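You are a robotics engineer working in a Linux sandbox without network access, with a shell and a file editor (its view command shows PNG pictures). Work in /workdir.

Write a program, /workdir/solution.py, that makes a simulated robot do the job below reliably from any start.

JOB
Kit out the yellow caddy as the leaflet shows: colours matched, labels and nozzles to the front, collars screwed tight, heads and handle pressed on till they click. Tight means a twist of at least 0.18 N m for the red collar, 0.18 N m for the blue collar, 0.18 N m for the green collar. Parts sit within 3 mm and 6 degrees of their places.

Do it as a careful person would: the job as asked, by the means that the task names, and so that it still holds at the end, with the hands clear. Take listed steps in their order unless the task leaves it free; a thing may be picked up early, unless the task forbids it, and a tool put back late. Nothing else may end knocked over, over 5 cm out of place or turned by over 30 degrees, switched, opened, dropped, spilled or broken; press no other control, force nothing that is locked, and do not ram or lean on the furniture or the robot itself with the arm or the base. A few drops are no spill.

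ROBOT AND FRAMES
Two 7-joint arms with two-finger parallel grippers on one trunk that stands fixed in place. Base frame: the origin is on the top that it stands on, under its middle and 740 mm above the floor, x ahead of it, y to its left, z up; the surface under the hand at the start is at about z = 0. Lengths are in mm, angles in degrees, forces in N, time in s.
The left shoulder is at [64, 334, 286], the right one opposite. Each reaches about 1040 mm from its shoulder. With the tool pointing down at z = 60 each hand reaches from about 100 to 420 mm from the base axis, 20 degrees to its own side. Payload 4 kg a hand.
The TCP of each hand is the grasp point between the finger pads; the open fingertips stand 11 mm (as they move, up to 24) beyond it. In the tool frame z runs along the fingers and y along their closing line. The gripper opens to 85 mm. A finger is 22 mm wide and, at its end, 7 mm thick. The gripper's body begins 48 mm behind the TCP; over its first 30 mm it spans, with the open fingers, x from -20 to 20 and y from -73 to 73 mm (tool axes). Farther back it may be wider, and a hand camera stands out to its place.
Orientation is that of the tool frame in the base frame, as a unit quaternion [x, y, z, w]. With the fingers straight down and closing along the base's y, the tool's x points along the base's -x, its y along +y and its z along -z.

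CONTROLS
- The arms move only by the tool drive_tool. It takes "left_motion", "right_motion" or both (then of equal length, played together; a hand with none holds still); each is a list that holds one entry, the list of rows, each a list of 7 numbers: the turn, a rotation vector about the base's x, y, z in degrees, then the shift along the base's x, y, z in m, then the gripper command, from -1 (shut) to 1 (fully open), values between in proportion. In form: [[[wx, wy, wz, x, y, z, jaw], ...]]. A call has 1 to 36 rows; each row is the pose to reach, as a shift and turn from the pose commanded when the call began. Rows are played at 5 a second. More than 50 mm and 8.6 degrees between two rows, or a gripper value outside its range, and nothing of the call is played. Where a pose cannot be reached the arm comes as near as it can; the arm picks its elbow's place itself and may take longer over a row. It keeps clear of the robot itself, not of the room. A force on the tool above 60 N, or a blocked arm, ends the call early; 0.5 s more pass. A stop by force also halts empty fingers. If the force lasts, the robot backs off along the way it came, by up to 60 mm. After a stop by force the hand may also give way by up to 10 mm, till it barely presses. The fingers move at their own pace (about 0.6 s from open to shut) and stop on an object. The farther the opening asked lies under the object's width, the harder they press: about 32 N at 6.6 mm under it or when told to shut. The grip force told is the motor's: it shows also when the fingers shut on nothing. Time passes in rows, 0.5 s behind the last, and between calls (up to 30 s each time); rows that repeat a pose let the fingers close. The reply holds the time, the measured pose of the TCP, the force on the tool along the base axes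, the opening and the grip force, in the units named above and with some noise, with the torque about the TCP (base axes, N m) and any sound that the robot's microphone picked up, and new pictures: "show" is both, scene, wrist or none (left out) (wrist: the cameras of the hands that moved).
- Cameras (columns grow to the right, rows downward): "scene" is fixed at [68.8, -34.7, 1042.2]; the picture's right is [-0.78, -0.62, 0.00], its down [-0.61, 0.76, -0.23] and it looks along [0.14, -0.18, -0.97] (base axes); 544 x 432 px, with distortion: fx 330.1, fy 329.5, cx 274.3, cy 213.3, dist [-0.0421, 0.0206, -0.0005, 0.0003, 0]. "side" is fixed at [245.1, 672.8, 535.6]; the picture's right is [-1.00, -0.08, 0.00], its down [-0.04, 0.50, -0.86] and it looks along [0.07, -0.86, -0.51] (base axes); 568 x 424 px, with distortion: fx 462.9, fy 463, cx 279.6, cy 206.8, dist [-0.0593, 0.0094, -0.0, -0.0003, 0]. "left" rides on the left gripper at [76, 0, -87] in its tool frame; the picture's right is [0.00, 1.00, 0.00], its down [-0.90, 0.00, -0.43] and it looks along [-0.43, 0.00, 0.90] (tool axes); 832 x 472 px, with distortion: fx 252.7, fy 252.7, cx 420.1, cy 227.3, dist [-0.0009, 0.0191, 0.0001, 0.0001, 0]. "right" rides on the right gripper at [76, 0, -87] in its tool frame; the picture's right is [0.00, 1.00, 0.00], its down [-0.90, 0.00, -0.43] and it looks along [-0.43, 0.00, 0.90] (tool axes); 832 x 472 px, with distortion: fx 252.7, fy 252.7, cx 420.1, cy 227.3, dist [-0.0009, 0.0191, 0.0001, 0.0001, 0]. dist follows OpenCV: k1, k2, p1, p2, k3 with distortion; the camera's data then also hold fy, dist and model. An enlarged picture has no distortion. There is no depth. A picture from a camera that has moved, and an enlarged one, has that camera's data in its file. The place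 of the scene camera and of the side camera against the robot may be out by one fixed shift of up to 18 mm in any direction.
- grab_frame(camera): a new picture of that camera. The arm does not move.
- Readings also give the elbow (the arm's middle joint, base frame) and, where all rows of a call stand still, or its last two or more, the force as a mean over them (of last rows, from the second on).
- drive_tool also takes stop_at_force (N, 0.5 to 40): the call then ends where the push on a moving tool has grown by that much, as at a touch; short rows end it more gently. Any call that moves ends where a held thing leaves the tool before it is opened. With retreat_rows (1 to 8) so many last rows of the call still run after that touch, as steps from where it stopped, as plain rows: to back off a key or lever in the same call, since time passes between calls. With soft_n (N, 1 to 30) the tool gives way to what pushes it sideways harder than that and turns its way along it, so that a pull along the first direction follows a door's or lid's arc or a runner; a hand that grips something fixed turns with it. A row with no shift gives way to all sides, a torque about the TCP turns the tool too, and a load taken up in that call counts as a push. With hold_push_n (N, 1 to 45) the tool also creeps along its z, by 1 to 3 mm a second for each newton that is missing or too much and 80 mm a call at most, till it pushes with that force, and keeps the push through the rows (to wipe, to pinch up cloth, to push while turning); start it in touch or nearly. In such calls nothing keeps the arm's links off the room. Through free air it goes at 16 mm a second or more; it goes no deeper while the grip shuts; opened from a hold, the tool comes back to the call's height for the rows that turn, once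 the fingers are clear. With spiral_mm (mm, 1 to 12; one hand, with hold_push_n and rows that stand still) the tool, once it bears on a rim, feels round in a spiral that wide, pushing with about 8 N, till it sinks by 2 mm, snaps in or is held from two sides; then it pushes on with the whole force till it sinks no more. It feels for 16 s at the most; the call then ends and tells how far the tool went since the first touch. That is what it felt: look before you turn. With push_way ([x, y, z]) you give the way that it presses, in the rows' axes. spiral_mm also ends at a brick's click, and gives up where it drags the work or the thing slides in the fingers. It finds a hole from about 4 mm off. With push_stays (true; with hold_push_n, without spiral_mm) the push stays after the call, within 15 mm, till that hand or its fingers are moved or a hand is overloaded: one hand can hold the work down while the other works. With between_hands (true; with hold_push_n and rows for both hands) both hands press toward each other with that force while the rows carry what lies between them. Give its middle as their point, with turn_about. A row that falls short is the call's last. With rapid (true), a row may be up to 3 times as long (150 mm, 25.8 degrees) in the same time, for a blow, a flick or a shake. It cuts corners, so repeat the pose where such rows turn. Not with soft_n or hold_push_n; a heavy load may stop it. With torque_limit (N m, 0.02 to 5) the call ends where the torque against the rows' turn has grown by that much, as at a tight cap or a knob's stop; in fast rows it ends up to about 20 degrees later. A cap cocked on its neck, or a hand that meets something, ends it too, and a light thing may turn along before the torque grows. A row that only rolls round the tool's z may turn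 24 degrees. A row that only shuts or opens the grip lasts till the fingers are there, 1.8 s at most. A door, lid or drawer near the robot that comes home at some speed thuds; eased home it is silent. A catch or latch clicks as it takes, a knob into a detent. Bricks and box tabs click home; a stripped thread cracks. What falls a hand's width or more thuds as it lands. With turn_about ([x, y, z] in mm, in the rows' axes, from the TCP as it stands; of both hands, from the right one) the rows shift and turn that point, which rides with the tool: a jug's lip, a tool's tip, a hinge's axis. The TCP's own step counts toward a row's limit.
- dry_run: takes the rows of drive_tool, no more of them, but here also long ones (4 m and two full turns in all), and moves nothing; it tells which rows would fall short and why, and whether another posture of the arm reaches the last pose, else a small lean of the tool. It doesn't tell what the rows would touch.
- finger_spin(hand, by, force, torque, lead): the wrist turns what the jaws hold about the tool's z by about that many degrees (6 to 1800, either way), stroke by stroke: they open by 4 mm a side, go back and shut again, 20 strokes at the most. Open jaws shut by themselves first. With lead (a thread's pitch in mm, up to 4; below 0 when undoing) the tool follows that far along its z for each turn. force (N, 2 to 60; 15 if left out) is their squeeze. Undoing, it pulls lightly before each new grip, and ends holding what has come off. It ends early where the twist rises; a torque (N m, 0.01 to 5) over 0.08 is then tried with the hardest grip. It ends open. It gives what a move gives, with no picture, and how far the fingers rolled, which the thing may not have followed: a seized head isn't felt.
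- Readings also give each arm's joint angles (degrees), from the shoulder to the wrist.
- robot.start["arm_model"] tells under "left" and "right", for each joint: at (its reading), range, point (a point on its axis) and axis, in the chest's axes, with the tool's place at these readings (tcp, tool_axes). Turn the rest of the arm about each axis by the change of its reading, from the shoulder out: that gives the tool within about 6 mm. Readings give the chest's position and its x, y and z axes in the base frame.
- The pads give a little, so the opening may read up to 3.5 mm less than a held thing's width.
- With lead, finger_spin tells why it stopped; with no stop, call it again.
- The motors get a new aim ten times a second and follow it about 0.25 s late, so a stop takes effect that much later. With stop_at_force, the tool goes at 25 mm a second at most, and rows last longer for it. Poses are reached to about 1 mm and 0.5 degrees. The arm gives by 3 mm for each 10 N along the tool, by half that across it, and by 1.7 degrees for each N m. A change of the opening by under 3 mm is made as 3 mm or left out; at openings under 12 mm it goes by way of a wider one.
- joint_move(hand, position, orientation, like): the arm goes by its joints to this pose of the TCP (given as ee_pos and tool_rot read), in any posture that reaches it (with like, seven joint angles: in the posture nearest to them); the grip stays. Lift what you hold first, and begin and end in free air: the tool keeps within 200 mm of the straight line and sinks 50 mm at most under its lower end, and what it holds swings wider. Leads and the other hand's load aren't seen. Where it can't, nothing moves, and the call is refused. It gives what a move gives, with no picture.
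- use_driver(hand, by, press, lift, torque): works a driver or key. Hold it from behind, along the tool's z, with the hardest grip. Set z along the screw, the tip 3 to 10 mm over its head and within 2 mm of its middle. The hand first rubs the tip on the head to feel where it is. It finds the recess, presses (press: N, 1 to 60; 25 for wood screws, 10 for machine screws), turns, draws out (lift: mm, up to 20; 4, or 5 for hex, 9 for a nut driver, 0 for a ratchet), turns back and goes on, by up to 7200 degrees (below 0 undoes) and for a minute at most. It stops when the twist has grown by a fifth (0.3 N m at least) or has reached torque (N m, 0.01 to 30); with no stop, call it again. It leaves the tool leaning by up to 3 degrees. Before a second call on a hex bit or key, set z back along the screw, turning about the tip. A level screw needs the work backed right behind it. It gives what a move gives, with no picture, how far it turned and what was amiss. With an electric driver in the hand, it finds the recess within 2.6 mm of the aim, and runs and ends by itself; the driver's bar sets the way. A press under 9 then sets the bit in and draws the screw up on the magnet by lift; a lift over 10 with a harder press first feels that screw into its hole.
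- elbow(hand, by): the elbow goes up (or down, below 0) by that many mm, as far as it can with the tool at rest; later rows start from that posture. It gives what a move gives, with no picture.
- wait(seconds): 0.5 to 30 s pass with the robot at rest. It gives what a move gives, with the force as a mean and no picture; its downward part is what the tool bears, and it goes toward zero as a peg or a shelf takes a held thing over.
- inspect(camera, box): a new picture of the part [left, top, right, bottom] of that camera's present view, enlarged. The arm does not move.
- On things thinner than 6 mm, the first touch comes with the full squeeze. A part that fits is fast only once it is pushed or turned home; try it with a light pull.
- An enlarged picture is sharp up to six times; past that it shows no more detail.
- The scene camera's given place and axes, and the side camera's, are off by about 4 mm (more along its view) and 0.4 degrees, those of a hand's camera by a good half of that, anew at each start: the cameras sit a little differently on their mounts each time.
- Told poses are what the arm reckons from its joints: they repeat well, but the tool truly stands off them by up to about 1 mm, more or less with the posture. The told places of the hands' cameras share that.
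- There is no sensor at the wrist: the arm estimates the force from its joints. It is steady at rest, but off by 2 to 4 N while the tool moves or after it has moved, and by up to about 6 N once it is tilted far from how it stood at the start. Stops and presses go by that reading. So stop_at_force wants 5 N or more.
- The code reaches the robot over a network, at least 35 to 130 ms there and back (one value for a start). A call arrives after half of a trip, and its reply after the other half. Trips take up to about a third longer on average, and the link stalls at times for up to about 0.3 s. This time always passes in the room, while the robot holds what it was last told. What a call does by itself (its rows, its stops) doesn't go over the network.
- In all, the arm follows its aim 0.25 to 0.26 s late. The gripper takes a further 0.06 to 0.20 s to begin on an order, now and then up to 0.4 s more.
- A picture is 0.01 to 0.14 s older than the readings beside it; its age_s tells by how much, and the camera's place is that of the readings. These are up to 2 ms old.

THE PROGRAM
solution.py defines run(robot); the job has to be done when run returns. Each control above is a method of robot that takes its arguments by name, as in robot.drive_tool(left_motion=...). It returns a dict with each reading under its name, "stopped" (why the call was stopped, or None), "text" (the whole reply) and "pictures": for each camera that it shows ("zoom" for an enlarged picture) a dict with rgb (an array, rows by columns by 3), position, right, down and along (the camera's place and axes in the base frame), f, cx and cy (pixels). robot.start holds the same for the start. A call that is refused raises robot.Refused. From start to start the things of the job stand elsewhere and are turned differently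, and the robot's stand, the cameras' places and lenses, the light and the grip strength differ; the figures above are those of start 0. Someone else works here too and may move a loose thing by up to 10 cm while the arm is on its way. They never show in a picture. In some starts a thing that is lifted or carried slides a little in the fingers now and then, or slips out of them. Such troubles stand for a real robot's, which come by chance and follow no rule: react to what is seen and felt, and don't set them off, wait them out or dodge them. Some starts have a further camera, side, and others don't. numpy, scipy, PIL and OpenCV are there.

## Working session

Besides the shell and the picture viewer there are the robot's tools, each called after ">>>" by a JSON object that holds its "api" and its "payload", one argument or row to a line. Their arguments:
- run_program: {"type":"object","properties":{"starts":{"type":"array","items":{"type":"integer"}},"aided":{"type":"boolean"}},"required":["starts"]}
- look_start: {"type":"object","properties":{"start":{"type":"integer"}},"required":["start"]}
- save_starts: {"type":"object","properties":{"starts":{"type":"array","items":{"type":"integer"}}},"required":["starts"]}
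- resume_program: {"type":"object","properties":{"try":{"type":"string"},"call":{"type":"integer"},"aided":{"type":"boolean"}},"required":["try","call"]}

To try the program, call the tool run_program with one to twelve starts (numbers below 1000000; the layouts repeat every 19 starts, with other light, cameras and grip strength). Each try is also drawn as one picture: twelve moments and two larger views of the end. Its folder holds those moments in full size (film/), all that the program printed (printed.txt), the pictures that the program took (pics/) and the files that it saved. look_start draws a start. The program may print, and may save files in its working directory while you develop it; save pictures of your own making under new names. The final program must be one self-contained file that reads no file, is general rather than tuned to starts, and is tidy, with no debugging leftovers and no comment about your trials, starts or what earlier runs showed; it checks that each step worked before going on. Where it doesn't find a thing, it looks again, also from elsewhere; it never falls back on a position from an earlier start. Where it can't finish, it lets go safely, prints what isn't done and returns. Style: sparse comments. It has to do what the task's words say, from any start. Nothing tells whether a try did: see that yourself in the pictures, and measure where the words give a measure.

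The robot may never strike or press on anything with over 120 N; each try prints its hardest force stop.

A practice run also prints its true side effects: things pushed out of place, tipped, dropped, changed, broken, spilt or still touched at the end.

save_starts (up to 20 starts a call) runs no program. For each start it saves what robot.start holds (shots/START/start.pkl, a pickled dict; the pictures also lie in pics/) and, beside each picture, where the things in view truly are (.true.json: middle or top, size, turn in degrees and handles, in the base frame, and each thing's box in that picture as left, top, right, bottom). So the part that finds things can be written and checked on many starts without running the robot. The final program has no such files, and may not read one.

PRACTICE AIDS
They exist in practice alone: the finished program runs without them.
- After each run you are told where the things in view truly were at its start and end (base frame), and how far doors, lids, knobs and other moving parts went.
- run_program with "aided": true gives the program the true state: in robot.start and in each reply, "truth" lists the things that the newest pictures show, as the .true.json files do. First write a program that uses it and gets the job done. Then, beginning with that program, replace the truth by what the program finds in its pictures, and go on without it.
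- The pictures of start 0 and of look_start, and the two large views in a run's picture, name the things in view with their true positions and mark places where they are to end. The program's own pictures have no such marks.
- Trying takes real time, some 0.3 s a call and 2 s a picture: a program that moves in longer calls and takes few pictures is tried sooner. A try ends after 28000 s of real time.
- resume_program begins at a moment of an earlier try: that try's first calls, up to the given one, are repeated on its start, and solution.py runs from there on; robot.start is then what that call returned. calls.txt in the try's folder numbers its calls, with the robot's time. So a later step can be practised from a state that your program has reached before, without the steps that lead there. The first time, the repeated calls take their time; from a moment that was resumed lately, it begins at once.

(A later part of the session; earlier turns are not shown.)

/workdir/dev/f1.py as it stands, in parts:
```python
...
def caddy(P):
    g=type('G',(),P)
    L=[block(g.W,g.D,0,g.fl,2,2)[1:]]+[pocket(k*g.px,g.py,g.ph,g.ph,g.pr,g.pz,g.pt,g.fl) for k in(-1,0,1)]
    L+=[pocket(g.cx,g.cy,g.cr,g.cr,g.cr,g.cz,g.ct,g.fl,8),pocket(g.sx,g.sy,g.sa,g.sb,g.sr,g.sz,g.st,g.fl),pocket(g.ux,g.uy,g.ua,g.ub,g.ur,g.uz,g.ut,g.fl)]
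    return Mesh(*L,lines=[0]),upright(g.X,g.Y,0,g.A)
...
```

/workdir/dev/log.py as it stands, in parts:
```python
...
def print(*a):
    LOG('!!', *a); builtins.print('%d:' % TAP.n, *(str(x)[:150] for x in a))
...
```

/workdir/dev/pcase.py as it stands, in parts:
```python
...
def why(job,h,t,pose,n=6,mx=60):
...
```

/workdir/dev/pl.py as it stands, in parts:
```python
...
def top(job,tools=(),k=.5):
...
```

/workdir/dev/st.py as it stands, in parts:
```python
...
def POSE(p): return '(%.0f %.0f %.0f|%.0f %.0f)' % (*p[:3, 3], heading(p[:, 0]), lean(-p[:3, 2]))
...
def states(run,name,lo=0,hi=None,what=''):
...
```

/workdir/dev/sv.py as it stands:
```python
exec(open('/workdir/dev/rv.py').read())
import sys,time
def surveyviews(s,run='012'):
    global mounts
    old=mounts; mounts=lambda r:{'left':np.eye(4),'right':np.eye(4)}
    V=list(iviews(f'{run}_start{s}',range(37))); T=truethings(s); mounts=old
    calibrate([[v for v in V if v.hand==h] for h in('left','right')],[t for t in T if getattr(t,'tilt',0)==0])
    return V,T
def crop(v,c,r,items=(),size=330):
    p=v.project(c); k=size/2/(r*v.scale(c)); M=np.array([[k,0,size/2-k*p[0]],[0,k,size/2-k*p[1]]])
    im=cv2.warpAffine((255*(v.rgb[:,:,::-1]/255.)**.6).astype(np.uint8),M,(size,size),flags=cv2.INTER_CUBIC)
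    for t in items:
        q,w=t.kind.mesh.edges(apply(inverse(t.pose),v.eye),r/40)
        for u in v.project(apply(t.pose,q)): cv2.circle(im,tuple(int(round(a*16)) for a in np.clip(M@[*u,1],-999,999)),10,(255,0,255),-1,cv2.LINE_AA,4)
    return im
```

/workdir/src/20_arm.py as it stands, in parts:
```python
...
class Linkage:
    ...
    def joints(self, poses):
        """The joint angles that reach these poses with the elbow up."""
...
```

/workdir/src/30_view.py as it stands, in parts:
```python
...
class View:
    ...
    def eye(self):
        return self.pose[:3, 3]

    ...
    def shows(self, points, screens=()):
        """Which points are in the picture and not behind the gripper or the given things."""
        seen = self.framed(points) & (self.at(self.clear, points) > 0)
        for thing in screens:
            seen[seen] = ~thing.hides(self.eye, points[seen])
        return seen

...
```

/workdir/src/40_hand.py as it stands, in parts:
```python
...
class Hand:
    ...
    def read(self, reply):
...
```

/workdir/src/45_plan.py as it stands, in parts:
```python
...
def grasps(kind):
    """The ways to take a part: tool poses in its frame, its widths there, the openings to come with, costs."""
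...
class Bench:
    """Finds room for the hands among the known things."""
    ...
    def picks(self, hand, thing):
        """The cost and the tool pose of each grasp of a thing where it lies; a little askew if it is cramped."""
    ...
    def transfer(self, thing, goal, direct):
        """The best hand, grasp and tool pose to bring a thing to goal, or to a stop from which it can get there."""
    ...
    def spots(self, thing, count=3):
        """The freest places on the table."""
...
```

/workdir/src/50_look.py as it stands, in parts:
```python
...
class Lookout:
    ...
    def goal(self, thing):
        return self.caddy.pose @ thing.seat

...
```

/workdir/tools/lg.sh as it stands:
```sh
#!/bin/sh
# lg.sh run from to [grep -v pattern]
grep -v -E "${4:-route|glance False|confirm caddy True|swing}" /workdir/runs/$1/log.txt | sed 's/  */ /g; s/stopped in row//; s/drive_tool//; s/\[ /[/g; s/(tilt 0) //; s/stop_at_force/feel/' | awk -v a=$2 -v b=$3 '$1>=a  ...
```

View /workdir/runs/021_start50/film.png

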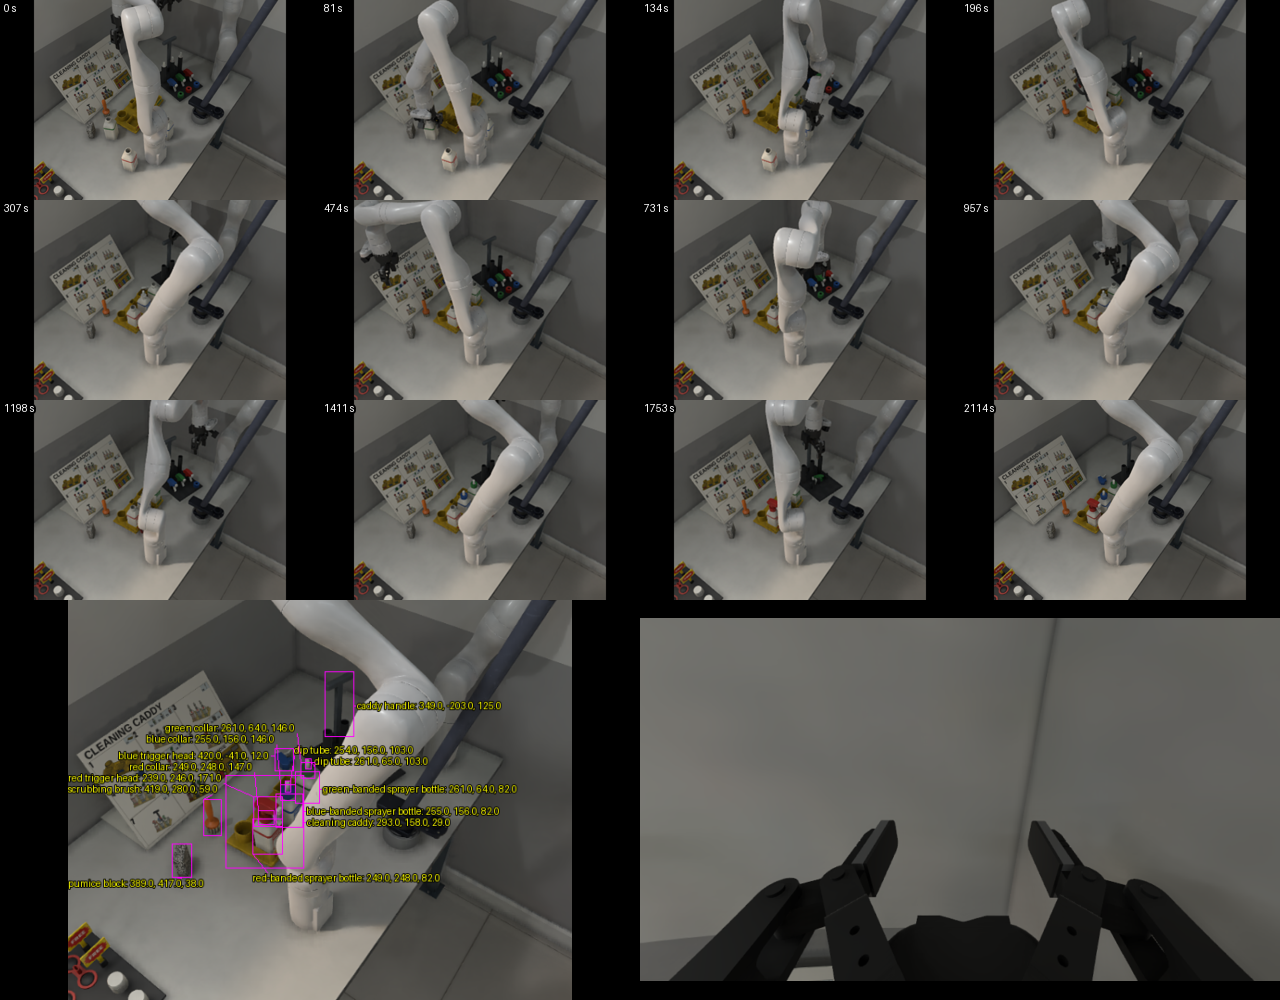

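```bash
cd /workdir; python3 tools/odd.py runs/021_start50 | cut -c1-150 | grep -v check_hold
```

```text
== 021_start50 []
142 inspect blue bottle True at [254.5 156.5 84.8] yaw -86 lean 0.0 ERR [-0.5 0.5 2.8] -0.4 sup 0.77
159 confirm blue bottle True at [255. 156.5 84.8] yaw -86 lean 0.0 ERR [-0. 0.5 2.8] -0.4 sup 0.79
183 . {} right [266.2, 63.2, 362.4] F [-1.0, -2.0, -0.1] w 20.5 ['heard: thud']
184 !! Setback: DROP green dip tube at (266 63 362|33 0)
196 . {} right [309.2, 36.1, 352.8] F [-1.7, -1.6, 0.7] w 20.5 ['heard: thud, thud']
197 !! Setback: DROP red dip tube at (309 36 354|-12 0)
207 spot red dip tube False lost sup 0.34
213 spot red dip tube False lost sup 0.34
224 spot blue head False at [237.1 -78.4 46.6] yaw -104 lean 3.7 ERR [-0.9 0.6 0.6] 0.1 (tilt 3) sup 0.22
224 spot red dip tube False lost sup 0.32
229 spot red dip tube False lost sup 0.34
238 spot red dip tube True at [247.7 237.8 119.4] yaw -86 lean 0.1 ERR [-7.3 80.8 16.4] -0.0 sup 0.47
248 spot red dip tube True at [257. 245.5 119.4] yaw 94 lean 0.1 ERR [2. 88.5 16.4] -0.0 sup 0.49
248 glance True sup 0.69
250 confirm red dip tube True at [259.1 246.5 119.4] yaw 94 lean 0.1 ERR [4.1 89.5 16.4] -0.0 sup 0.41
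259 confirm red dip tube True at [248.5 247.8 119.4] yaw 94 lean 0.1 ERR [-6.5 90.8 16.4] -0.0 sup 0.42
261 inspect red dip tube False at [248.5 247.8 119.4] yaw 94 lean 0.1 ERR [-6.5 90.8 16.4] -0.0 sup 0.38
272 spot red dip tube False lost sup 0.33
279 spot red dip tube False lost sup 0.38
293 spot red dip tube False lost sup 0.32
301 spot red dip tube False lost sup 0.28
313 spot red dip tube False lost sup 0.40
318 spot red dip tube True at [250.3 245.6 103.4] yaw 94 lean 0.1 ERR [-4.7 88.6 0.4] -0.0 sup 0.45
322 inspect red dip tube False at [250.3 245.6 103.4] yaw 94 lean 0.1 ERR [-4.7 88.6 0.4] -0.0 sup 0.36
331 spot red dip tube False lost sup 0.34
344 spot red dip tube False lost sup 0.38
357 REFUSED joint_move it found no way there; nothing moved
357 !! Setback: it found no way there; nothing moved
359 !! Setback: the right hand fell short ( 7 (right hand): the arm was blocked (upper arm on something outside); the commanded pose is now the measur
370 spot green dip tube False lost sup 0.29
376 spot green dip tube False lost sup 0.32
388 spot green dip tube True at [250.7 57.2 106.4] yaw -86 lean 12.7 ERR [-4.3 -99.8 3.4] -0.0 sup 0.57
393 confirm green dip tube True at [247.1 54.8 105.7] yaw -85 lean 14.8 ERR [-7.9 -102.2 2.7] -0.0 sup 0.43
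393 inspect green dip tube False at [247.1 54.8 105.7] yaw -85 lean 14.8 ERR [-7.9 -102.2 2.7] -0.0 sup 0.33
402 spot handle False at [349.1 -203.2 125.1] yaw -104 lean 0.0 ERR [-0.9 -0.2 0.1] 0.2 sup 0.40
402 spot green dip tube False lost sup 0.35
407 spot green dip tube False lost sup 0.35
417 spot green dip tube True at [247.7 56.1 104.9] yaw -86 lean 14.8 ERR [-7.3 -100.9 1.9] -0.0 sup 0.55
422 confirm green dip tube True at [244. 55.2 104.4] yaw -85 lean 16.6 ERR [-11. -101.8 1.4] -0.0 sup 0.44
422 confirm green dip tube True at [244.8 54.4 104.4] yaw -85 lean 16.6 ERR [-10.2 -102.6 1.4] -0.0 sup 0.43
439 confirm green dip tube True at [246.4 48.6 104. ] yaw -63 lean 20.2 ERR [-8.6 -108.4 1. ] 0.0 sup 0.47
439 confirm green dip tube True at [245.8 49.4 104. ] yaw -63 lean 20.2 ERR [-9.2 -107.6 1. ] 0.0 sup 0.50
442 confirm green dip tube True at [251.2 52. 103.7] yaw -63 lean 15.1 ERR [-3.8 -105. 0.7] 0.0 sup 0.48
442 confirm green dip tube True at [251.9 51.9 103.7] yaw -63 lean 15.1 ERR [-3.1 -105.1 0.7] 0.0 sup 0.45
444 confirm green dip tube True at [252.8 52. 103.6] yaw -63 lean 14.2 ERR [-2.2 -105. 0.6] 0.0 sup 0.49
444 inspect green dip tube False at [252.8 52. 103.6] yaw -63 lean 14.2 ERR [-2.2 -105. 0.6] 0.0 sup 0.37
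453 spot green dip tube False lost sup 0.37
459 spot green dip tube False lost sup 0.37
469 spot green dip tube False lost sup 0.50
471 !! Setback: the right hand fell short ( 6 (right hand): the arm was blocked (upper arm on something outside); the commanded pose is now the measur
487 spot red dip tube False lost sup 0.33
494 spot red dip tube False lost sup 0.37
508 spot red dip tube False lost sup 0.38
516 spot red dip tube False lost sup 0.30
528 spot red dip tube False lost sup 0.34
533 spot red dip tube True at [249.9 245.7 103.4] yaw -108 lean 0.1 ERR [-5.1 88.7 0.4] 0.0 sup 0.45
542 spot handle False at [349.1 -203.2 125.1] yaw -104 lean 0.0 ERR [-0.9 -0.2 0.1] 0.2 sup 0.39
542 spot green dip tube False lost sup 0.36
547 spot green dip tube False lost sup 0.35
556 spot green dip tube True at [248. 56.2 105.3] yaw -64 lean 14.7 ERR [-7. -100.8 2.3] 0.0 sup 0.58
567 confirm green dip tube True at [245.9 54.8 105.3] yaw -64 lean 16.7 ERR [-9.1 -102.2 2.3] 0.0 sup 0.44
567 confirm green dip tube True at [245.2 55.4 105.3] yaw -64 lean 16.7 ERR [-9.8 -101.6 2.3] 0.0 sup 0.48
581 confirm green dip tube True at [249.6 45.6 104.6] yaw -64 lean 13.7 ERR [-69.4 50.6 65.6] 0.0 (tilt 69) sup 0.49
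581 confirm green dip tube True at [250.6 44.4 104.6] yaw -64 lean 13.7 ERR [-68.4 49.4 65.6] 0.0 (tilt 69) sup 0.52
583 confirm green dip tube True at [251.1 44.1 104.1] yaw -64 lean 11.2 ERR [-67.9 49.1 65.1] 0.0 (tilt 69) sup 0.43
583 confirm green dip tube True at [248.9 41.6 104.1] yaw -86 lean 11.2 ERR [-70.1 46.6 65.1] -0.0 (tilt 69) sup 0.44
585 confirm green dip tube True at [251. 35.2 104. ] yaw -86 lean 7.2 ERR [-68. 40.2 65. ] -0.0 (tilt 69) sup 0.45
585 confirm green dip tube True at [262.5 38.1 104. ] yaw -87 lean 7.2 ERR [-56.5 43.1 65. ] -0.0 (tilt 69) sup 0.49
587 confirm green dip tube True at [263. 39. 103.7] yaw -65 lean 9.1 ERR [-56. 44. 64.7] 0.0 (tilt 69) sup 0.45
587 confirm green dip tube True at [263. 38.7 103.7] yaw -43 lean 9.1 ERR [-56. 43.7 64.7] -0.0 (tilt 69) sup 0.47
589 confirm green dip tube True at [266.9 49. 103.7] yaw -43 lean 11.2 ERR [-52.1 54. 64.7] -0.0 (tilt 69) sup 0.45
589 confirm green dip tube True at [266.8 49.8 103.7] yaw -43 lean 11.2 ERR [-52.2 54.8 64.7] -0.0 (tilt 69) sup 0.45
589 !! Setback: the green dip tube could not be taken
603 spot green dip tube False lost sup 0.39
609 spot green dip tube True at [313.1 -26.6 9.1] yaw 153 lean 85.5 ERR [-5.9 -21.6 -29.9] -0.0 (tilt 69) sup 0.47
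609 transfer green dip tube right (327 2 30|63 12) w 19/35 c 100 stop (164 58 13|30 94)
621 confirm green dip tube True at [312.7 -14.9 8.1] yaw 157 lean 85.2 ERR [-6.3 -9.9 -30.9] -0.0 (tilt 69) sup 0.49
621 confirm green dip tube True at [312.2 -15. 8.1] yaw 158 lean 85.2 ERR [-6.8 -10. -30.9] -0.0 (tilt 69) sup 0.61
621 transfer green dip tube right (312 -15 30|69 3) w 6/22 c 200 stop (164 58 13|30 94) cpu 3
625 confirm green dip tube True at [318.2 -9.2 9. ] yaw 156 lean 90.3 ERR [-0.8 -4.2 -30. ] -0.0 (tilt 69) sup 0.51
625 confirm green dip tube True at [318. -9.6 9. ] yaw 156 lean 90.3 ERR [-1. -4.6 -30. ] -0.0 (tilt 69) sup 0.51
625 transfer green dip tube right (318 -11 31|66 0) w 6/22 c 200 stop (164 58 13|30 94)
627 confirm green dip tube True at [316.5 -8.1 9.7] yaw 158 lean 92.4 ERR [-2.5 -3.1 -29.3] -0.0 (tilt 69) sup 0.49
627 confirm green dip tube True at [314.7 -12. 9.7] yaw 158 lean 92.4 ERR [-4.3 -7. -29.3] -0.0 (tilt 69) sup 0.50
627 transfer green dip tube right (315 -12 32|68 2) w 6/22 c 200 stop (164 58 13|30 94)
629 confirm green dip tube True at [314.5 -14.1 10.6] yaw 157 lean 85.7 ERR [-4.5 -9.1 -28.4] -0.0 (tilt 69) sup 0.46
629 confirm green dip tube True at [314.6 -13.9 10.6] yaw 157 lean 85.7 ERR [-4.4 -8.9 -28.4] -0.0 (tilt 69) sup 0.47
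629 transfer green dip tube right (333 18 31|69 15) w 19/35 c 100 stop (164 58 13|30 94)
633 confirm green dip tube True at [323.1 -5.7 10.5] yaw 156 lean 85.3 ERR [4.1 -0.7 -28.5] -0.0 (tilt 69) sup 0.47
633 confirm green dip tube True at [323.1 -5.9 10.5] yaw 155 lean 85.3 ERR [4.1 -0.9 -28.5] -0.0 (tilt 69) sup 0.47
633 transfer green dip tube right (322 -9 33|66 5) w 6/22 c 200 stop (164 58 13|30 94) cpu 3
636 confirm green dip tube True at [316.6 -5.3 11. ] yaw 157 lean 74.4 ERR [-2.4 -0.3 -28. ] -0.0 (tilt 69) sup 0.57
636 confirm green dip tube True at [316.7 -5.2 11. ] yaw 157 lean 74.4 ERR [-2.3 -0.2 -28. ] -0.0 (tilt 69) sup 0.59
636 !! Setback: the green dip tube could not be taken
636 transfer green dip tube right (333 22 39|69 17) w 19/35 c 100 stop (164 58 13|30 94) cpu 3
639 confirm green dip tube True at [314.8 -10. 11.6] yaw 158 lean 69.9 ERR [-4.2 -5. -27.4] -0.0 (tilt 69) sup 0.42
639 confirm green dip tube True at [313.5 -12.1 11.6] yaw 159 lean 69.9 ERR [-5.5 -7.1 -27.4] 0.0 (tilt 69) sup 0.48
639 transfer green dip tube left (329 16 42|74 15) w 19/35 c 100 stop (289 400 13|90 94)
650 confirm green dip tube False at [313.5 -12.1 11.6] yaw 159 lean 69.9 ERR [-5.5 -7.1 -27.4] 0.0 (tilt 69) sup 0.42
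650 confirm green dip tube True at [312.8 -14.5 11.6] yaw 159 lean 69.9 ERR [-6.2 -9.5 -27.4] -0.0 (tilt 69) sup 0.47
670 confirm green dip tube True at [247.1 401.5 8.7] yaw -87 lean 87.3 ERR [-2.9 0.5 -0.3] -0.0 (tilt 86) sup 0.82
670 confirm green dip tube True at [247.2 401.5 8.7] yaw -87 lean 87.2 ERR [-2.8 0.5 -0.3] -0.0 (tilt 86) sup 0.82
686 confirm caddy False at [293. 158.3 27.5] yaw -86 lean 0.1 ERR [-0. 0.3 -1.5] -0.4 sup 0.00
717 . finger_spin {'by': 300} left [262.1, 61.3, 166.8] F [0.2, 0.2, -0.1] w 52.8 ['fingers rolled: 300.0', 'strokes: 2']
723 . finger_spin {'by': 300} left [263.1, 62.5, 164.8] F [0.1, 0.0, -0.3] w 51.8 ['fingers rolled: 300.0', 'strokes: 3']
745 . {} left [244.8, 244.6, 240.3] F [-0.4, 0.2, 0.5] w 43.5 ['heard: thud']
746 !! Setback: DROP red collar at (245 244 241|-87 0)
770 inspect blue collar True at [255.8 155.8 155.1] yaw 139 lean 0.4 ERR [118.8 340.8 136.1] 0.0 sup 0.88
779 . finger_spin {'by': 300} left [255.6, 156.0, 166.1] F [0.2, 0.1, 0.8] w 53.1 ['fingers rolled: 300.0', 'strokes: 3']
782 . finger_spin {'by': 300} left [252.5, 155.5, 163.4] F [0.5, 0.0, 0.1] w 51.8 ['fingers rolled: 300.0', 'strokes: 2']
792 inspect blue collar True at [254.6 155.9 146.7] yaw -86 lean 0.1 ERR [117.6 340.9 127.7] 0.0 sup 0.88
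803 spot red collar True at [192.2 246.8 10.6] yaw 22 lean 180.0 ERR [0.2 -0.2 -0.4] 0.0 (tilt 180) sup 0.55
803 transfer red collar right (188 244 34|-153 16) w 36/52 c 80 stop (140 80 21|0 0) cpu 9
835 transfer red collar left (143 68 26|-78 38) w 36/52 c 24 stop (140 69 18|180 90) cpu 9
896 confirm red dip tube True at [246.9 247.5 103.4] yaw -110 lean 0.1 ERR [-7.1 91.5 0.4] 0.0 sup 0.57
919 . finger_spin {'by': 300} left [249.4, 248.5, 166.4] F [-1.3, -1.4, 0.5] w 54.1 ['fingers rolled: 300.0', 'strokes: 3']
922 . finger_spin {'by': 300} left [248.3, 247.5, 163.8] F [0.0, 0.3, -0.3] w 54.1 ['fingers rolled: 300.0', 'strokes: 3']
940 . {} left [249.4, -0.9, 243.6] F [-0.7, -1.6, -0.1] w 32.3 ['heard: thud']
941 !! Setback: DROP blue head at (249 -1 244|-8 2)
952 . {} left [264.6, 60.4, 252.9] F [-0.6, 1.2, 1.6] w 32.3 ['heard: thud']
953 !! Setback: DROP green head at (265 60 253|4 0)
975 . {'hold_push_n': 45} left [251.1, 246.4, 183.1] F [-2.4, 2.8, 37.5] w 23.7 []
976 . {'hold_push_n': 45} left [251.1, 246.0, 180.8] F [-2.0, 2.9, 45.1] w 23.7 []
985 . {'hold_push_n': 45} left [251.5, 245.7, 223.9] F [-4.7, 1.0, 43.4] w 0.0 []
986 . {'hold_push_n': 45} left [251.6, 245.3, 223.8] F [-3.4, 2.2, 46.5] w 0.0 []
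1000 spot blue head False lost sup 0.29
1006 spot blue head True at [434.1 -33.6 11.8] yaw -109 lean 90.0 ERR [-0.9 0.4 -0.2] 17.4 (tilt 90) sup 0.62
1006 transfer blue head left (420 -34 19|4 0) w 71.5/85.0 c 31 stop (405 -45 12|60 90) cpu 5
1037 spot green head True at [242.7 -160.1 19.8] yaw 76 lean 90.0 ERR [-1.3 0.9 -0.2] 8.2 (tilt 90) sup 0.68
1037 !! Setback: there is no room to take the green head
1037 transfer blue head left (433 -17 19|-120 60) w 71.5/79.5 c 80 stop (232 -143 35|-104 176) cpu 6
1050 . {'feel': 12} left [457.5, 28.7, 51.2] F [0.2, 0.3, -1.0] w 80.0 ['the left wrist leant on something, up to 7 N', ' 5 (left hand): FORCE']
1051 transfer blue head left (433 -17 20|-118 58) w 71.5/79.5 c 80 stop (232 -143 35|-104 176) cpu 5
1059 . {'feel': 12} left [454.6, 23.1, 48.4] F [-2.8, 0.0, 3.6] w 80.0 ['the left wrist leant on something, up to 20 N', ' 6 (left hand): FORCE']
1060 transfer blue head right (427 -27 19|60 1) w 71.5/85.0 c 31 stop (405 -45 12|60 90) cpu 5
1073 spot green head False at [242.7 -160.1 19.8] yaw 76 lean 90.0 ERR [-1.3 0.9 -0.2] 8.2 (tilt 90) sup 0.48
1088 !! Setback: there is no room to take the green head
1088 transfer blue head right (428 -27 23|60 7) w 71.5/85.0 c 43 stop (405 -45 12|60 90) cpu 5
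1113 spot green head True at [243.4 -159.6 19.8] yaw 39 lean 90.0 ERR [-0.6 1.4 -0.2] -28.6 (tilt 90) sup 0.64
1113 !! Setback: there is no room to take the green head
1113 transfer blue head right (416 -27 25|-30 0) w 42.5/58.5 c 40 stop (405 -45 12|60 90) cpu 5
1133 !! Setback: there is no room to take the green head
1133 transfer blue head left (427 -28 19|-120 0) w 71.5/85.0 c 31 stop (405 -45 12|60 90) cpu 5
1176 spot green head True at [243.4 -160.1 19.8] yaw 81 lean 90.0 ERR [-0.6 0.9 -0.2] 12.9 (tilt 90) sup 0.63
1176 !! Setback: there is no room to take the green head
1176 transfer blue head right (416 -27 25|150 0) w 42.5/58.5 c 40 stop (405 -45 12|60 90) cpu 5
1198 !! Setback: there is no room to take the green head
1198 !! FAILED blue head
1198 !! FAILED green head
1204 inspect blue head False at [420. -40. 11.8] yaw 60 lean 90.0 ERR [0. 1. -0.2] -47.8 (tilt 90) sup 0.00
File "solution.py", line 1842, in run
File "solution.py", line 1747, in run
File "solution.py", line 1285, in attempt
File "solution.py", line 1738, in work
File "solution.py", line 1285, in attempt
File "solution.py", line 1689, in review
if self.inspect(thing, views):
File "solution.py", line 1822, in new
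try: r = old(self, *a, **k)
File "solution.py", line 1637, in inspect
yaw = heading((inverse(goal) @ thing.pose)[:, 0])
ValueError: matmul: Input operand 1 does not have enough dimensions (has 0, gufunc core with signature (n?,k),(k,m?)->(n?,m?) requires 1)
```

```bash
cd /workdir; export OMP_NUM_THREADS=1 OPENBLAS_NUM_THREADS=1; for s in 46 51; do python3 tools/odd.py runs/021_start$s | cut -c1-150 | grep -v check_hold | head -14; done; cat dev/rv.py | head -30
```

```text
== 021_start46 []
85 . {} right [235.8, 150.0, 281.3] F [0.3, -2.3, 1.3] w 62.8 ['heard: thud']
86 !! Setback: DROP green bottle at (236 150 281|59 0)
123 spot green bottle True at [163.5 290.3 27.1] yaw 19 lean 90.0 ERR [-1.5 0.3 0.1] 0.3 (tilt 90) sup 0.75
123 !! Setback: there is no room to take the green bottle
123 !! Setback: there is no room to take the green bottle
133 spot green bottle False lost sup 0.30
147 spot green bottle True at [163.8 290.3 27.1] yaw 19 lean 90.0 ERR [-1.2 0.3 0.1] 0.3 (tilt 90) sup 0.78
147 !! Setback: there is no room to take the green bottle
147 !! Setback: there is no room to take the green bottle
164 spot green bottle False lost sup 0.30
176 spot green bottle True at [163.9 290.3 27.1] yaw 19 lean 90.0 ERR [-1.1 0.3 0.1] 0.2 (tilt 90) sup 0.78
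176 !! Setback: there is no room to take the green bottle
176 !! Setback: there is no room to take the green bottle
== 021_start51 []
75 . {} right [196.5, 121.7, 284.9] F [-0.8, 0.0, 0.6] w 62.7 ['heard: thud']
76 !! Setback: DROP red bottle at (197 122 285|-1 8)
95 . {} left [240.2, 42.0, 289.0] F [-1.4, -1.9, -1.1] w 62.7 ['heard: thud']
96 !! Setback: DROP blue bottle at (241 42 289|-68 0)
107 spot red bottle True at [149.3 217.1 27.1] yaw -147 lean 90.0 ERR [0.3 2.1 0.1] 89.7 (tilt 90) sup 0.69
107 transfer red bottle right (134 241 30|-57 15) w 54.0/70.0 c 24 stop (456 222 27|-30 90) cpu 5
126 !! Setback: the red bottle slipped out
137 spot blue bottle False lost sup 0.33
146 spot blue bottle False lost sup 0.40
156 spot blue bottle False lost sup 0.40
166 spot caddy False at [251.8 10.4 27.5] yaw -90 lean 0.0 ERR [0.8 -0.6 -1.5] 0.1 sup 0.09
166 spot blue bottle False lost sup 0.30
182 spot blue bottle True at [547.9 -73.7 70.3] yaw -179 lean 6.8 ERR [324.9 -80.7 -1.7] -134.5 (tilt 95) sup 0.53
# views(run, calls) -> {call: View with .truth,.hand}; mounts taken from the run's log
exec(open('/workdir/dev/shape.py').read())
import re,ast
def mounts(run):
    l=[l for l in open(f'/workdir/runs/{run}/log.txt') if ' survey ' in l][0]
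    m=re.findall(r'\[[-\d., ]+\]',l); return dict(zip(('left','right'),[nudged(np.eye(4),np.array(ast.literal_eval(x))) for x in m[:2]]))
def iviews(run,calls=None):
    f=open(f'/workdir/runs/{run}/replies.pkl','rb'); M=mounts(run); i=-1; cast={}; lens={}; w={}
    while calls is None or i<max(calls):
        i+=1
        try: n,kw,r=pickle.load(f)
        except EOFError: return
        if not isinstance(r,dict): continue
        for h in M:
            if h+'_width' in r: w[h]=r[h+'_width']
            if i==0:
                p=r['pictures'][h]; cast[h]=colour_cast(cv2.imdecode(p['rgb'],1)); lens[h]=inverse(toolpose(r,h))@camera_pose(p)
        if n=='inspect' and (calls is None or i in calls):
            h=kw['camera']; p=r['pictures']['zoom']; p['rgb']=cv2.imdecode(p['rgb'],1)
            v=View(p,camera_pose(p)@inverse(lens[h]),w[h],M[h],cast[h]); v.truth=r.get('truth'); v.hand=h; v.n=i
            yield v
def views(run,calls): return {v.n:v for v in iviews(run,calls)}
def true(v): return [x for x in map(truepose,v.truth or []) if x]
```

```bash
cd /workdir; export OMP_NUM_THREADS=1 OPENBLAS_NUM_THREADS=1; python3 tools/odd.py runs/021_start51 | cut -c1-130 | grep -v check_hold | sed -n '15,60p' | awk '!/False lost/'; tools/lg.sh 021_start51 107 127;  cat > /tmp/t.py <<'E'
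exec(open('/workdir/dev/st.py').read()); exec(open('/workdir/dev/pcase.py').read())
job,a,n=next(states('021_start46','transfer',123,123)); t=a[0]
for h in job.hands: why(job,h,t,t.pose,5,80)
im=top(job)
job,a,n=next(states('021_start51','transfer',190,9999,'red bottle')); t=a[0]; print(n,t.middle)
for h in job.hands: why(job,h,t,t.pose,5,80)
im2=top(job)
job,a,n=next(states('021_start50','transfer',1037,9999,'green head')); t=a[0]; print(n,t.middle)
for h in job.hands: why(job,h,t,t.pose,5,80)
cv2.imwrite('/tmp/a.png',np.vstack([im,im2,top(job)]))
E
python3 /tmp/t.py
```

```text
188 spot blue bottle False at [547.9 -73.7 70.3] yaw -179 lean 6.8 ERR [324.9 -80.7 -1.7] -134.5 (tilt 95) sup 0.27
188 confirm blue bottle False at [547.9 -73.7 70.3] yaw -179 lean 6.8 ERR [324.9 -80.7 -1.7] -134.5 (tilt 95) sup 0.41
188 !! Setback: the blue bottle is no longer where it was
197 spot red bottle True at [168. 229.5 27.1] yaw 38 lean 90.0 ERR [-1. 1.5 0.1] 0.1 (tilt 90) sup 0.72
197 !! Setback: there is no room to take the red bottle
231 spot caddy False at [251.8 10.4 27.5] yaw -90 lean 0.0 ERR [0.8 -0.6 -1.5] 0.1 sup 0.13
274 spot caddy False at [251.8 10.4 27.5] yaw -90 lean 0.0 ERR [0.8 -0.6 -1.5] 0.1 sup 0.12
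274 spot brush True at [224.8 302.9 59. ] yaw -22 lean 0.0 ERR [-0.2 65.9 0. ] 0.0 sup 0.54
274 glance True sup 0.77
282 spot brush True at [225.3 237.2 59. ] yaw 0 lean 0.0 ERR [0.3 0.2 -0. ] -0.0 sup 0.75
282 glance True sup 0.75
330 spot blue bottle True at [268.7 582. 30.3] yaw 175 lean 67.6 ERR [45.7 575. -41.7] -139.9 (tilt 95) sup 0.74
338 spot blue bottle False at [268.7 582. 30.3] yaw 175 lean 67.6 ERR [45.7 575. -41.7] -139.9 (tilt 95) sup 0.03
344 confirm blue bottle False at [268.7 582. 30.3] yaw 175 lean 67.6 ERR [45.7 575. -41.7] -139.9 (tilt 95) sup 0.41
344 confirm blue bottle False at [268.7 582. 30.3] yaw 175 lean 67.6 ERR [45.7 575. -41.7] -139.9 (tilt 95) sup 0.35
396 spot blue bottle True at [586.3 35.5 27.1] yaw -48 lean 90.0 ERR [363.3 28.5 -44.9] -2.9 (tilt 95) sup 0.43
408 spot blue bottle False at [586.3 35.5 27.1] yaw -48 lean 90.0 ERR [363.3 28.5 -44.9] -2.9 (tilt 95) sup 0.29
411 confirm blue bottle False at [586.3 35.5 27.1] yaw -48 lean 90.0 ERR [363.3 28.5 -44.9] -2.9 (tilt 95) sup 0.21
411 confirm blue bottle False at [586.3 35.5 27.1] yaw -48 lean 90.0 ERR [363.3 28.5 -44.9] -2.9 (tilt 95) sup 0.26
433 spot blue bottle True at [216. 1.3 99.2] yaw -97 lean 0.0 ERR [-7. -5.7 27.2] -51.9 (tilt 95) sup 0.73
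446 spot blue bottle True at [222.6 5. 74. ] yaw -45 lean 94.2 ERR [-0.4 -2. 2. ] -0.1 (tilt 95) sup 0.55
446 glance True sup 0.63
465 confirm caddy False at [251.8 10.4 27.5] yaw -90 lean 0.0 ERR [0.8 -0.6 -1.5] 0.1 sup 0.13
483 spot caddy False at [251.8 10.4 27.5] yaw -90 lean 0.0 ERR [0.8 -0.6 -1.5] 0.1 sup 0.25
489 spot caddy True at [251. 10.7 27.5] yaw -90 lean 0.0 ERR [0. -0.3 -1.5] 0.1 sup 0.59
506 confirm caddy False at [251. 10.7 27.5] yaw -90 lean 0.0 ERR [0. -0.3 -1.5] 0.1 sup 0.13
530 spot red bottle True at [215.3 97. 64.5] yaw -90 lean 5.0 ERR [46.3 -131. 37.5] -127.8 (tilt 90) sup 0.69
535 spot red bottle False at [215.3 97. 64.5] yaw -90 lean 5.0 ERR [46.3 -131. 37.5] -127.8 (tilt 90) sup 0.37
535 confirm red bottle False at [215.3 97. 64.5] yaw -90 lean 5.0 ERR [46.3 -131. 37.5] -127.8 (tilt 90) sup 0.27
535 !! Setback: the red bottle is no longer where it was
107 spot red bottle True at [149.3 217.1 27.1] yaw -147 lean 90.0 ERR [0.3 2.1 0.1] 89.7 (tilt 90) sup 0.69
107 transfer red bottle right (134 241 30|-57 15) w 54.0/70.0 c 24 stop (456 222 27|-30 90) cpu 5
119 elbow {'hand': 'right', 'by': 55.831557577955046} -17.6 None
121 confirm red bottle True at [149.4 216.6 26.6] yaw -147 lean 90.1 ERR [0.4 1.6 -0.4] 89.7 (tilt 90) sup 0.81
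121 confirm red bottle True at [149.4 216.6 26.6] yaw -147 lean 90.1 ERR [0.4 1.6 -0.4] 89.6 (tilt 90) sup 0.81
123 .  {'feel': 12} right [134.4, 239.8, 30.7] F [0.0, -1.3, 0.6] w 70.0 []
124 take red bottle w 54.0 q [68.3 49.1 -14. 90.8 -0.2 30.8 -133.9] cpu 5
126 .  {} right [133.9, 239.5, 160.7] F [-0.2, -1.7, -0.1] w 0.0 [' 4 (right hand): the held thing left the tool; the commanded pose is now the measured one']
126 !! Setback: the red bottle slipped out
left (185 230 37|-71 37) 54.0 62.0 strain [0, 0, 0] near [0, 0, 0] crowd 0
left (185 230 37|-71 37) 54.0 70.0 strain [0, 0, 0] near [0, 0, 0] crowd 0
left (184 231 38|-71 30) 54.0 70.0 strain [0, 0, 0] near [0, 0, 0] crowd 0
left (184 231 38|-71 30) 54.0 62.0 strain [0, 0, 0] near [0, 0, 0] crowd 0
left (184 233 39|-71 22) 54.0 62.0 strain [8, 0, 0] near [0, 0, 0] crowd 0
right (183 234 39|109 15) 54.0 62.0 strain [1, 0, 0] near [5, 5, 4] crowd 0
right (183 234 39|109 15) 54.0 70.0 strain [1, 0, 0] near [5, 5, 4] crowd 0
right (183 234 39|-71 15) 54.0 70.0 strain [1, 0, 0] near [5, 5, 4] crowd 0
right (183 234 39|-71 15) 54.0 62.0 strain [1, 0, 0] near [5, 5, 4] crowd 0
right (183 236 40|-71 7) 54.0 62.0 strain [0, 0, 0] near [5, 5, 4] crowd 0
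197 [168.04 229.46  27.06]
left (207 180 38|-52 30) 54.0 62.0 strain [0, 0, 0] near [0, 0, 0] crowd 10120
left (206 182 39|-52 22) 54.0 62.0 strain [0, 0, 0] near [0, 0, 0] crowd 10124
left (205 183 39|-52 15) 54.0 62.0 strain [0, 0, 0] near [0, 0, 0] crowd 10125
left (204 184 39|-52 7) 54.0 62.0 strain [19, 0, 1] near [0, 0, 0] crowd 10115
left (207 180 38|-52 30) 54.0 70.0 strain [0, 0, 0] near [0, 0, 0] crowd 10176
right (161 239 41|-52 7) 54.0 70.0 strain [0, 0, 0] near [5, 5, 4] crowd 0
right (161 239 41|-52 7) 54.0 62.0 strain [0, 0, 0] near [5, 5, 4] crowd 0
right (151 251 30|-52 15) 54.0 70.0 strain [1, 0, 1] near [5, 6, 5] crowd 0
right (151 251 30|-52 15) 54.0 62.0 strain [1, 0, 1] near [5, 6, 5] crowd 0
right (151 252 31|-52 7) 54.0 62.0 strain [0, 0, 0] near [7, 20, 5] crowd 0
1037 [ 242.71 -160.13   19.8 ]
left (245 -172 37|-128 8) 42.5 50.5 strain [0, 0, 0] near [2, 2, 2] crowd 10541
left (245 -172 37|-128 8) 42.5 58.5 strain [0, 0, 0] near [2, 2, 2] crowd 10647
left (245 -172 33|-128 8) 42.5 58.5 strain [0, 0, 0] near [2, 2, 2] crowd 10699
left (245 -172 33|-128 8) 42.5 50.5 strain [0, 0, 0] near [2, 2, 2] crowd 10801
left (252 -167 35|-38 8) 71.5 79.5 strain [0, 0, 0] near [2, 2, 2] crowd 10833
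right (245 -172 37|-128 8) 42.5 50.5 strain [33, 27, 30] near [0, 0, 0] crowd 10541
right (245 -172 37|-128 8) 42.5 58.5 strain [33, 27, 30] near [0, 0, 0] crowd 10647
right (245 -172 33|-128 8) 42.5 58.5 strain [34, 27, 30] near [0, 0, 0] crowd 10699
right (252 -167 35|142 8) 71.5 79.5 strain [22, 0, 4] near [0, 0, 0] crowd 10833
right (245 -172 33|-128 8) 42.5 50.5 strain [34, 27, 30] near [0, 0, 0] crowd 10801
```

View /tmp/a.png

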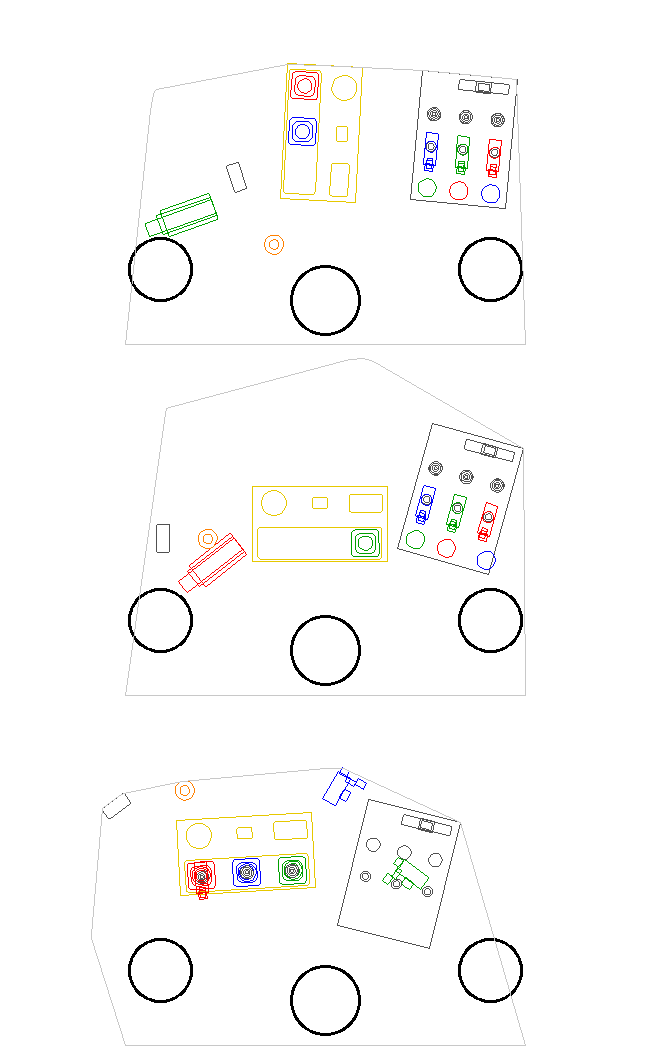

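```bash
cd /workdir; export OMP_NUM_THREADS=1 OPENBLAS_NUM_THREADS=1; cat > /tmp/t.py <<'E'
exec(open('/workdir/dev/st.py').read()); exec(open('/workdir/dev/pcase.py').read())
_c=Bench.carriage
def c(s,t,goal,h,k,tool):
    r=_c(s,t,goal,h,k,tool); print(' carriage',h.side,POSE(tool),POSE(goal),'tool',POSE(goal@grasps(t.kind)[0][k]),r,h.linkage.joints(np.array([tool,goal@grasps(t.kind)[0][k]]))[:,6]); return r
Bench.carriage=c
for job,a,n in (next(states('021_start46','transfer',123,123)),next(states('021_start51','transfer',190,9999,'red bottle'))):
    t=a[0]; print([s.tolist() for s in job.bench.spots(t,8)], [h.snags for h in job.hands], [job.bench.picks(h,t)[0].min() for h in job.hands])
    try: job.bench.transfer(*a)
    except Trouble as e: print(e)
E
python3 /tmp/t.py
```

```text
[[360.0, 240.0, 0.0], [260.0, 300.0, 0.0], [140.0, -140.0, 0.0], [140.0, 180.0, 0.0], [420.0, 160.0, 0.0], [340.0, -140.0, 0.0], [440.0, -140.0, 0.0], [360.0, 340.0, 0.0]] [[], []] [np.float64(26.866497844421357), np.float64(22.302121823778403)]
there is no room to take the green bottle
[[420.0, 240.0, 0.0], [440.0, 140.0, 0.0], [440.0, 40.0, 0.0], [440.0, -60.0, 0.0], [320.0, 260.0, 0.0], [440.0, -160.0, 0.0], [140.0, -200.0, 0.0], [160.0, 220.0, 0.0]] [[], []] [np.float64(323.00912615263917), np.float64(68.39178978760366)]
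there is no room to take the red bottle
```

```bash
cd /workdir; export OMP_NUM_THREADS=1 OPENBLAS_NUM_THREADS=1; cat > /tmp/t.py <<'E'
exec(open('/workdir/dev/st.py').read())
ims=[]
for run,n,w in (('021_start50',207,'red dip'),('021_start50',376,'green dip'),('021_start51',137,'blue bot'),('021_start51',166,'caddy')):
    job,a,n=next(states(run,'spot',n,n,w)); t,vs=a[:2]
    X={(x['name'],tuple(x['centre']),x['tilt']) for v in vs for x in v.truth or [] if 'tube' in x['name'] and x['tilt']>5 or 'blue-b' in x['name'] and 'bot' in w}
    print(run,n,X,[v.n for v in vs])
    c=np.array(next(iter(X))[1],float) if X else job.caddy.middle
    G=[list(g) for _,g in itertools.groupby(vs,lambda v:tuple(v.eye.round(-1)))]
    row=[crop(max(g,key=lambda v:v.shows(c+60*np.r_[np.eye(3),-np.eye(3)]).mean()),c,170,[],400) for g in G[:2]]
    ims.append(np.vstack((row*2)[:2]))
cv2.imwrite('/tmp/a.png',np.hstack(ims))
E
python3 /tmp/t.py
```

```text
021_start50 207 {('dip tube', (302.0, 117.0, 21.0), 86), ('dip tube', (319.0, -5.0, 39.0), 69)} [200, 201, 202, 205, 206, 207]
021_start50 376 {('dip tube', (302.0, 117.0, 21.0), 86), ('dip tube', (319.0, -5.0, 39.0), 69)} [363, 364, 365, 368, 369, 370, 374, 375, 376]
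021_start51 137 {('blue-banded sprayer bottle', (223.0, 7.0, 72.0), 95)} [130, 131, 132, 135, 136, 137]
021_start51 166 set() [164, 165, 166]
```

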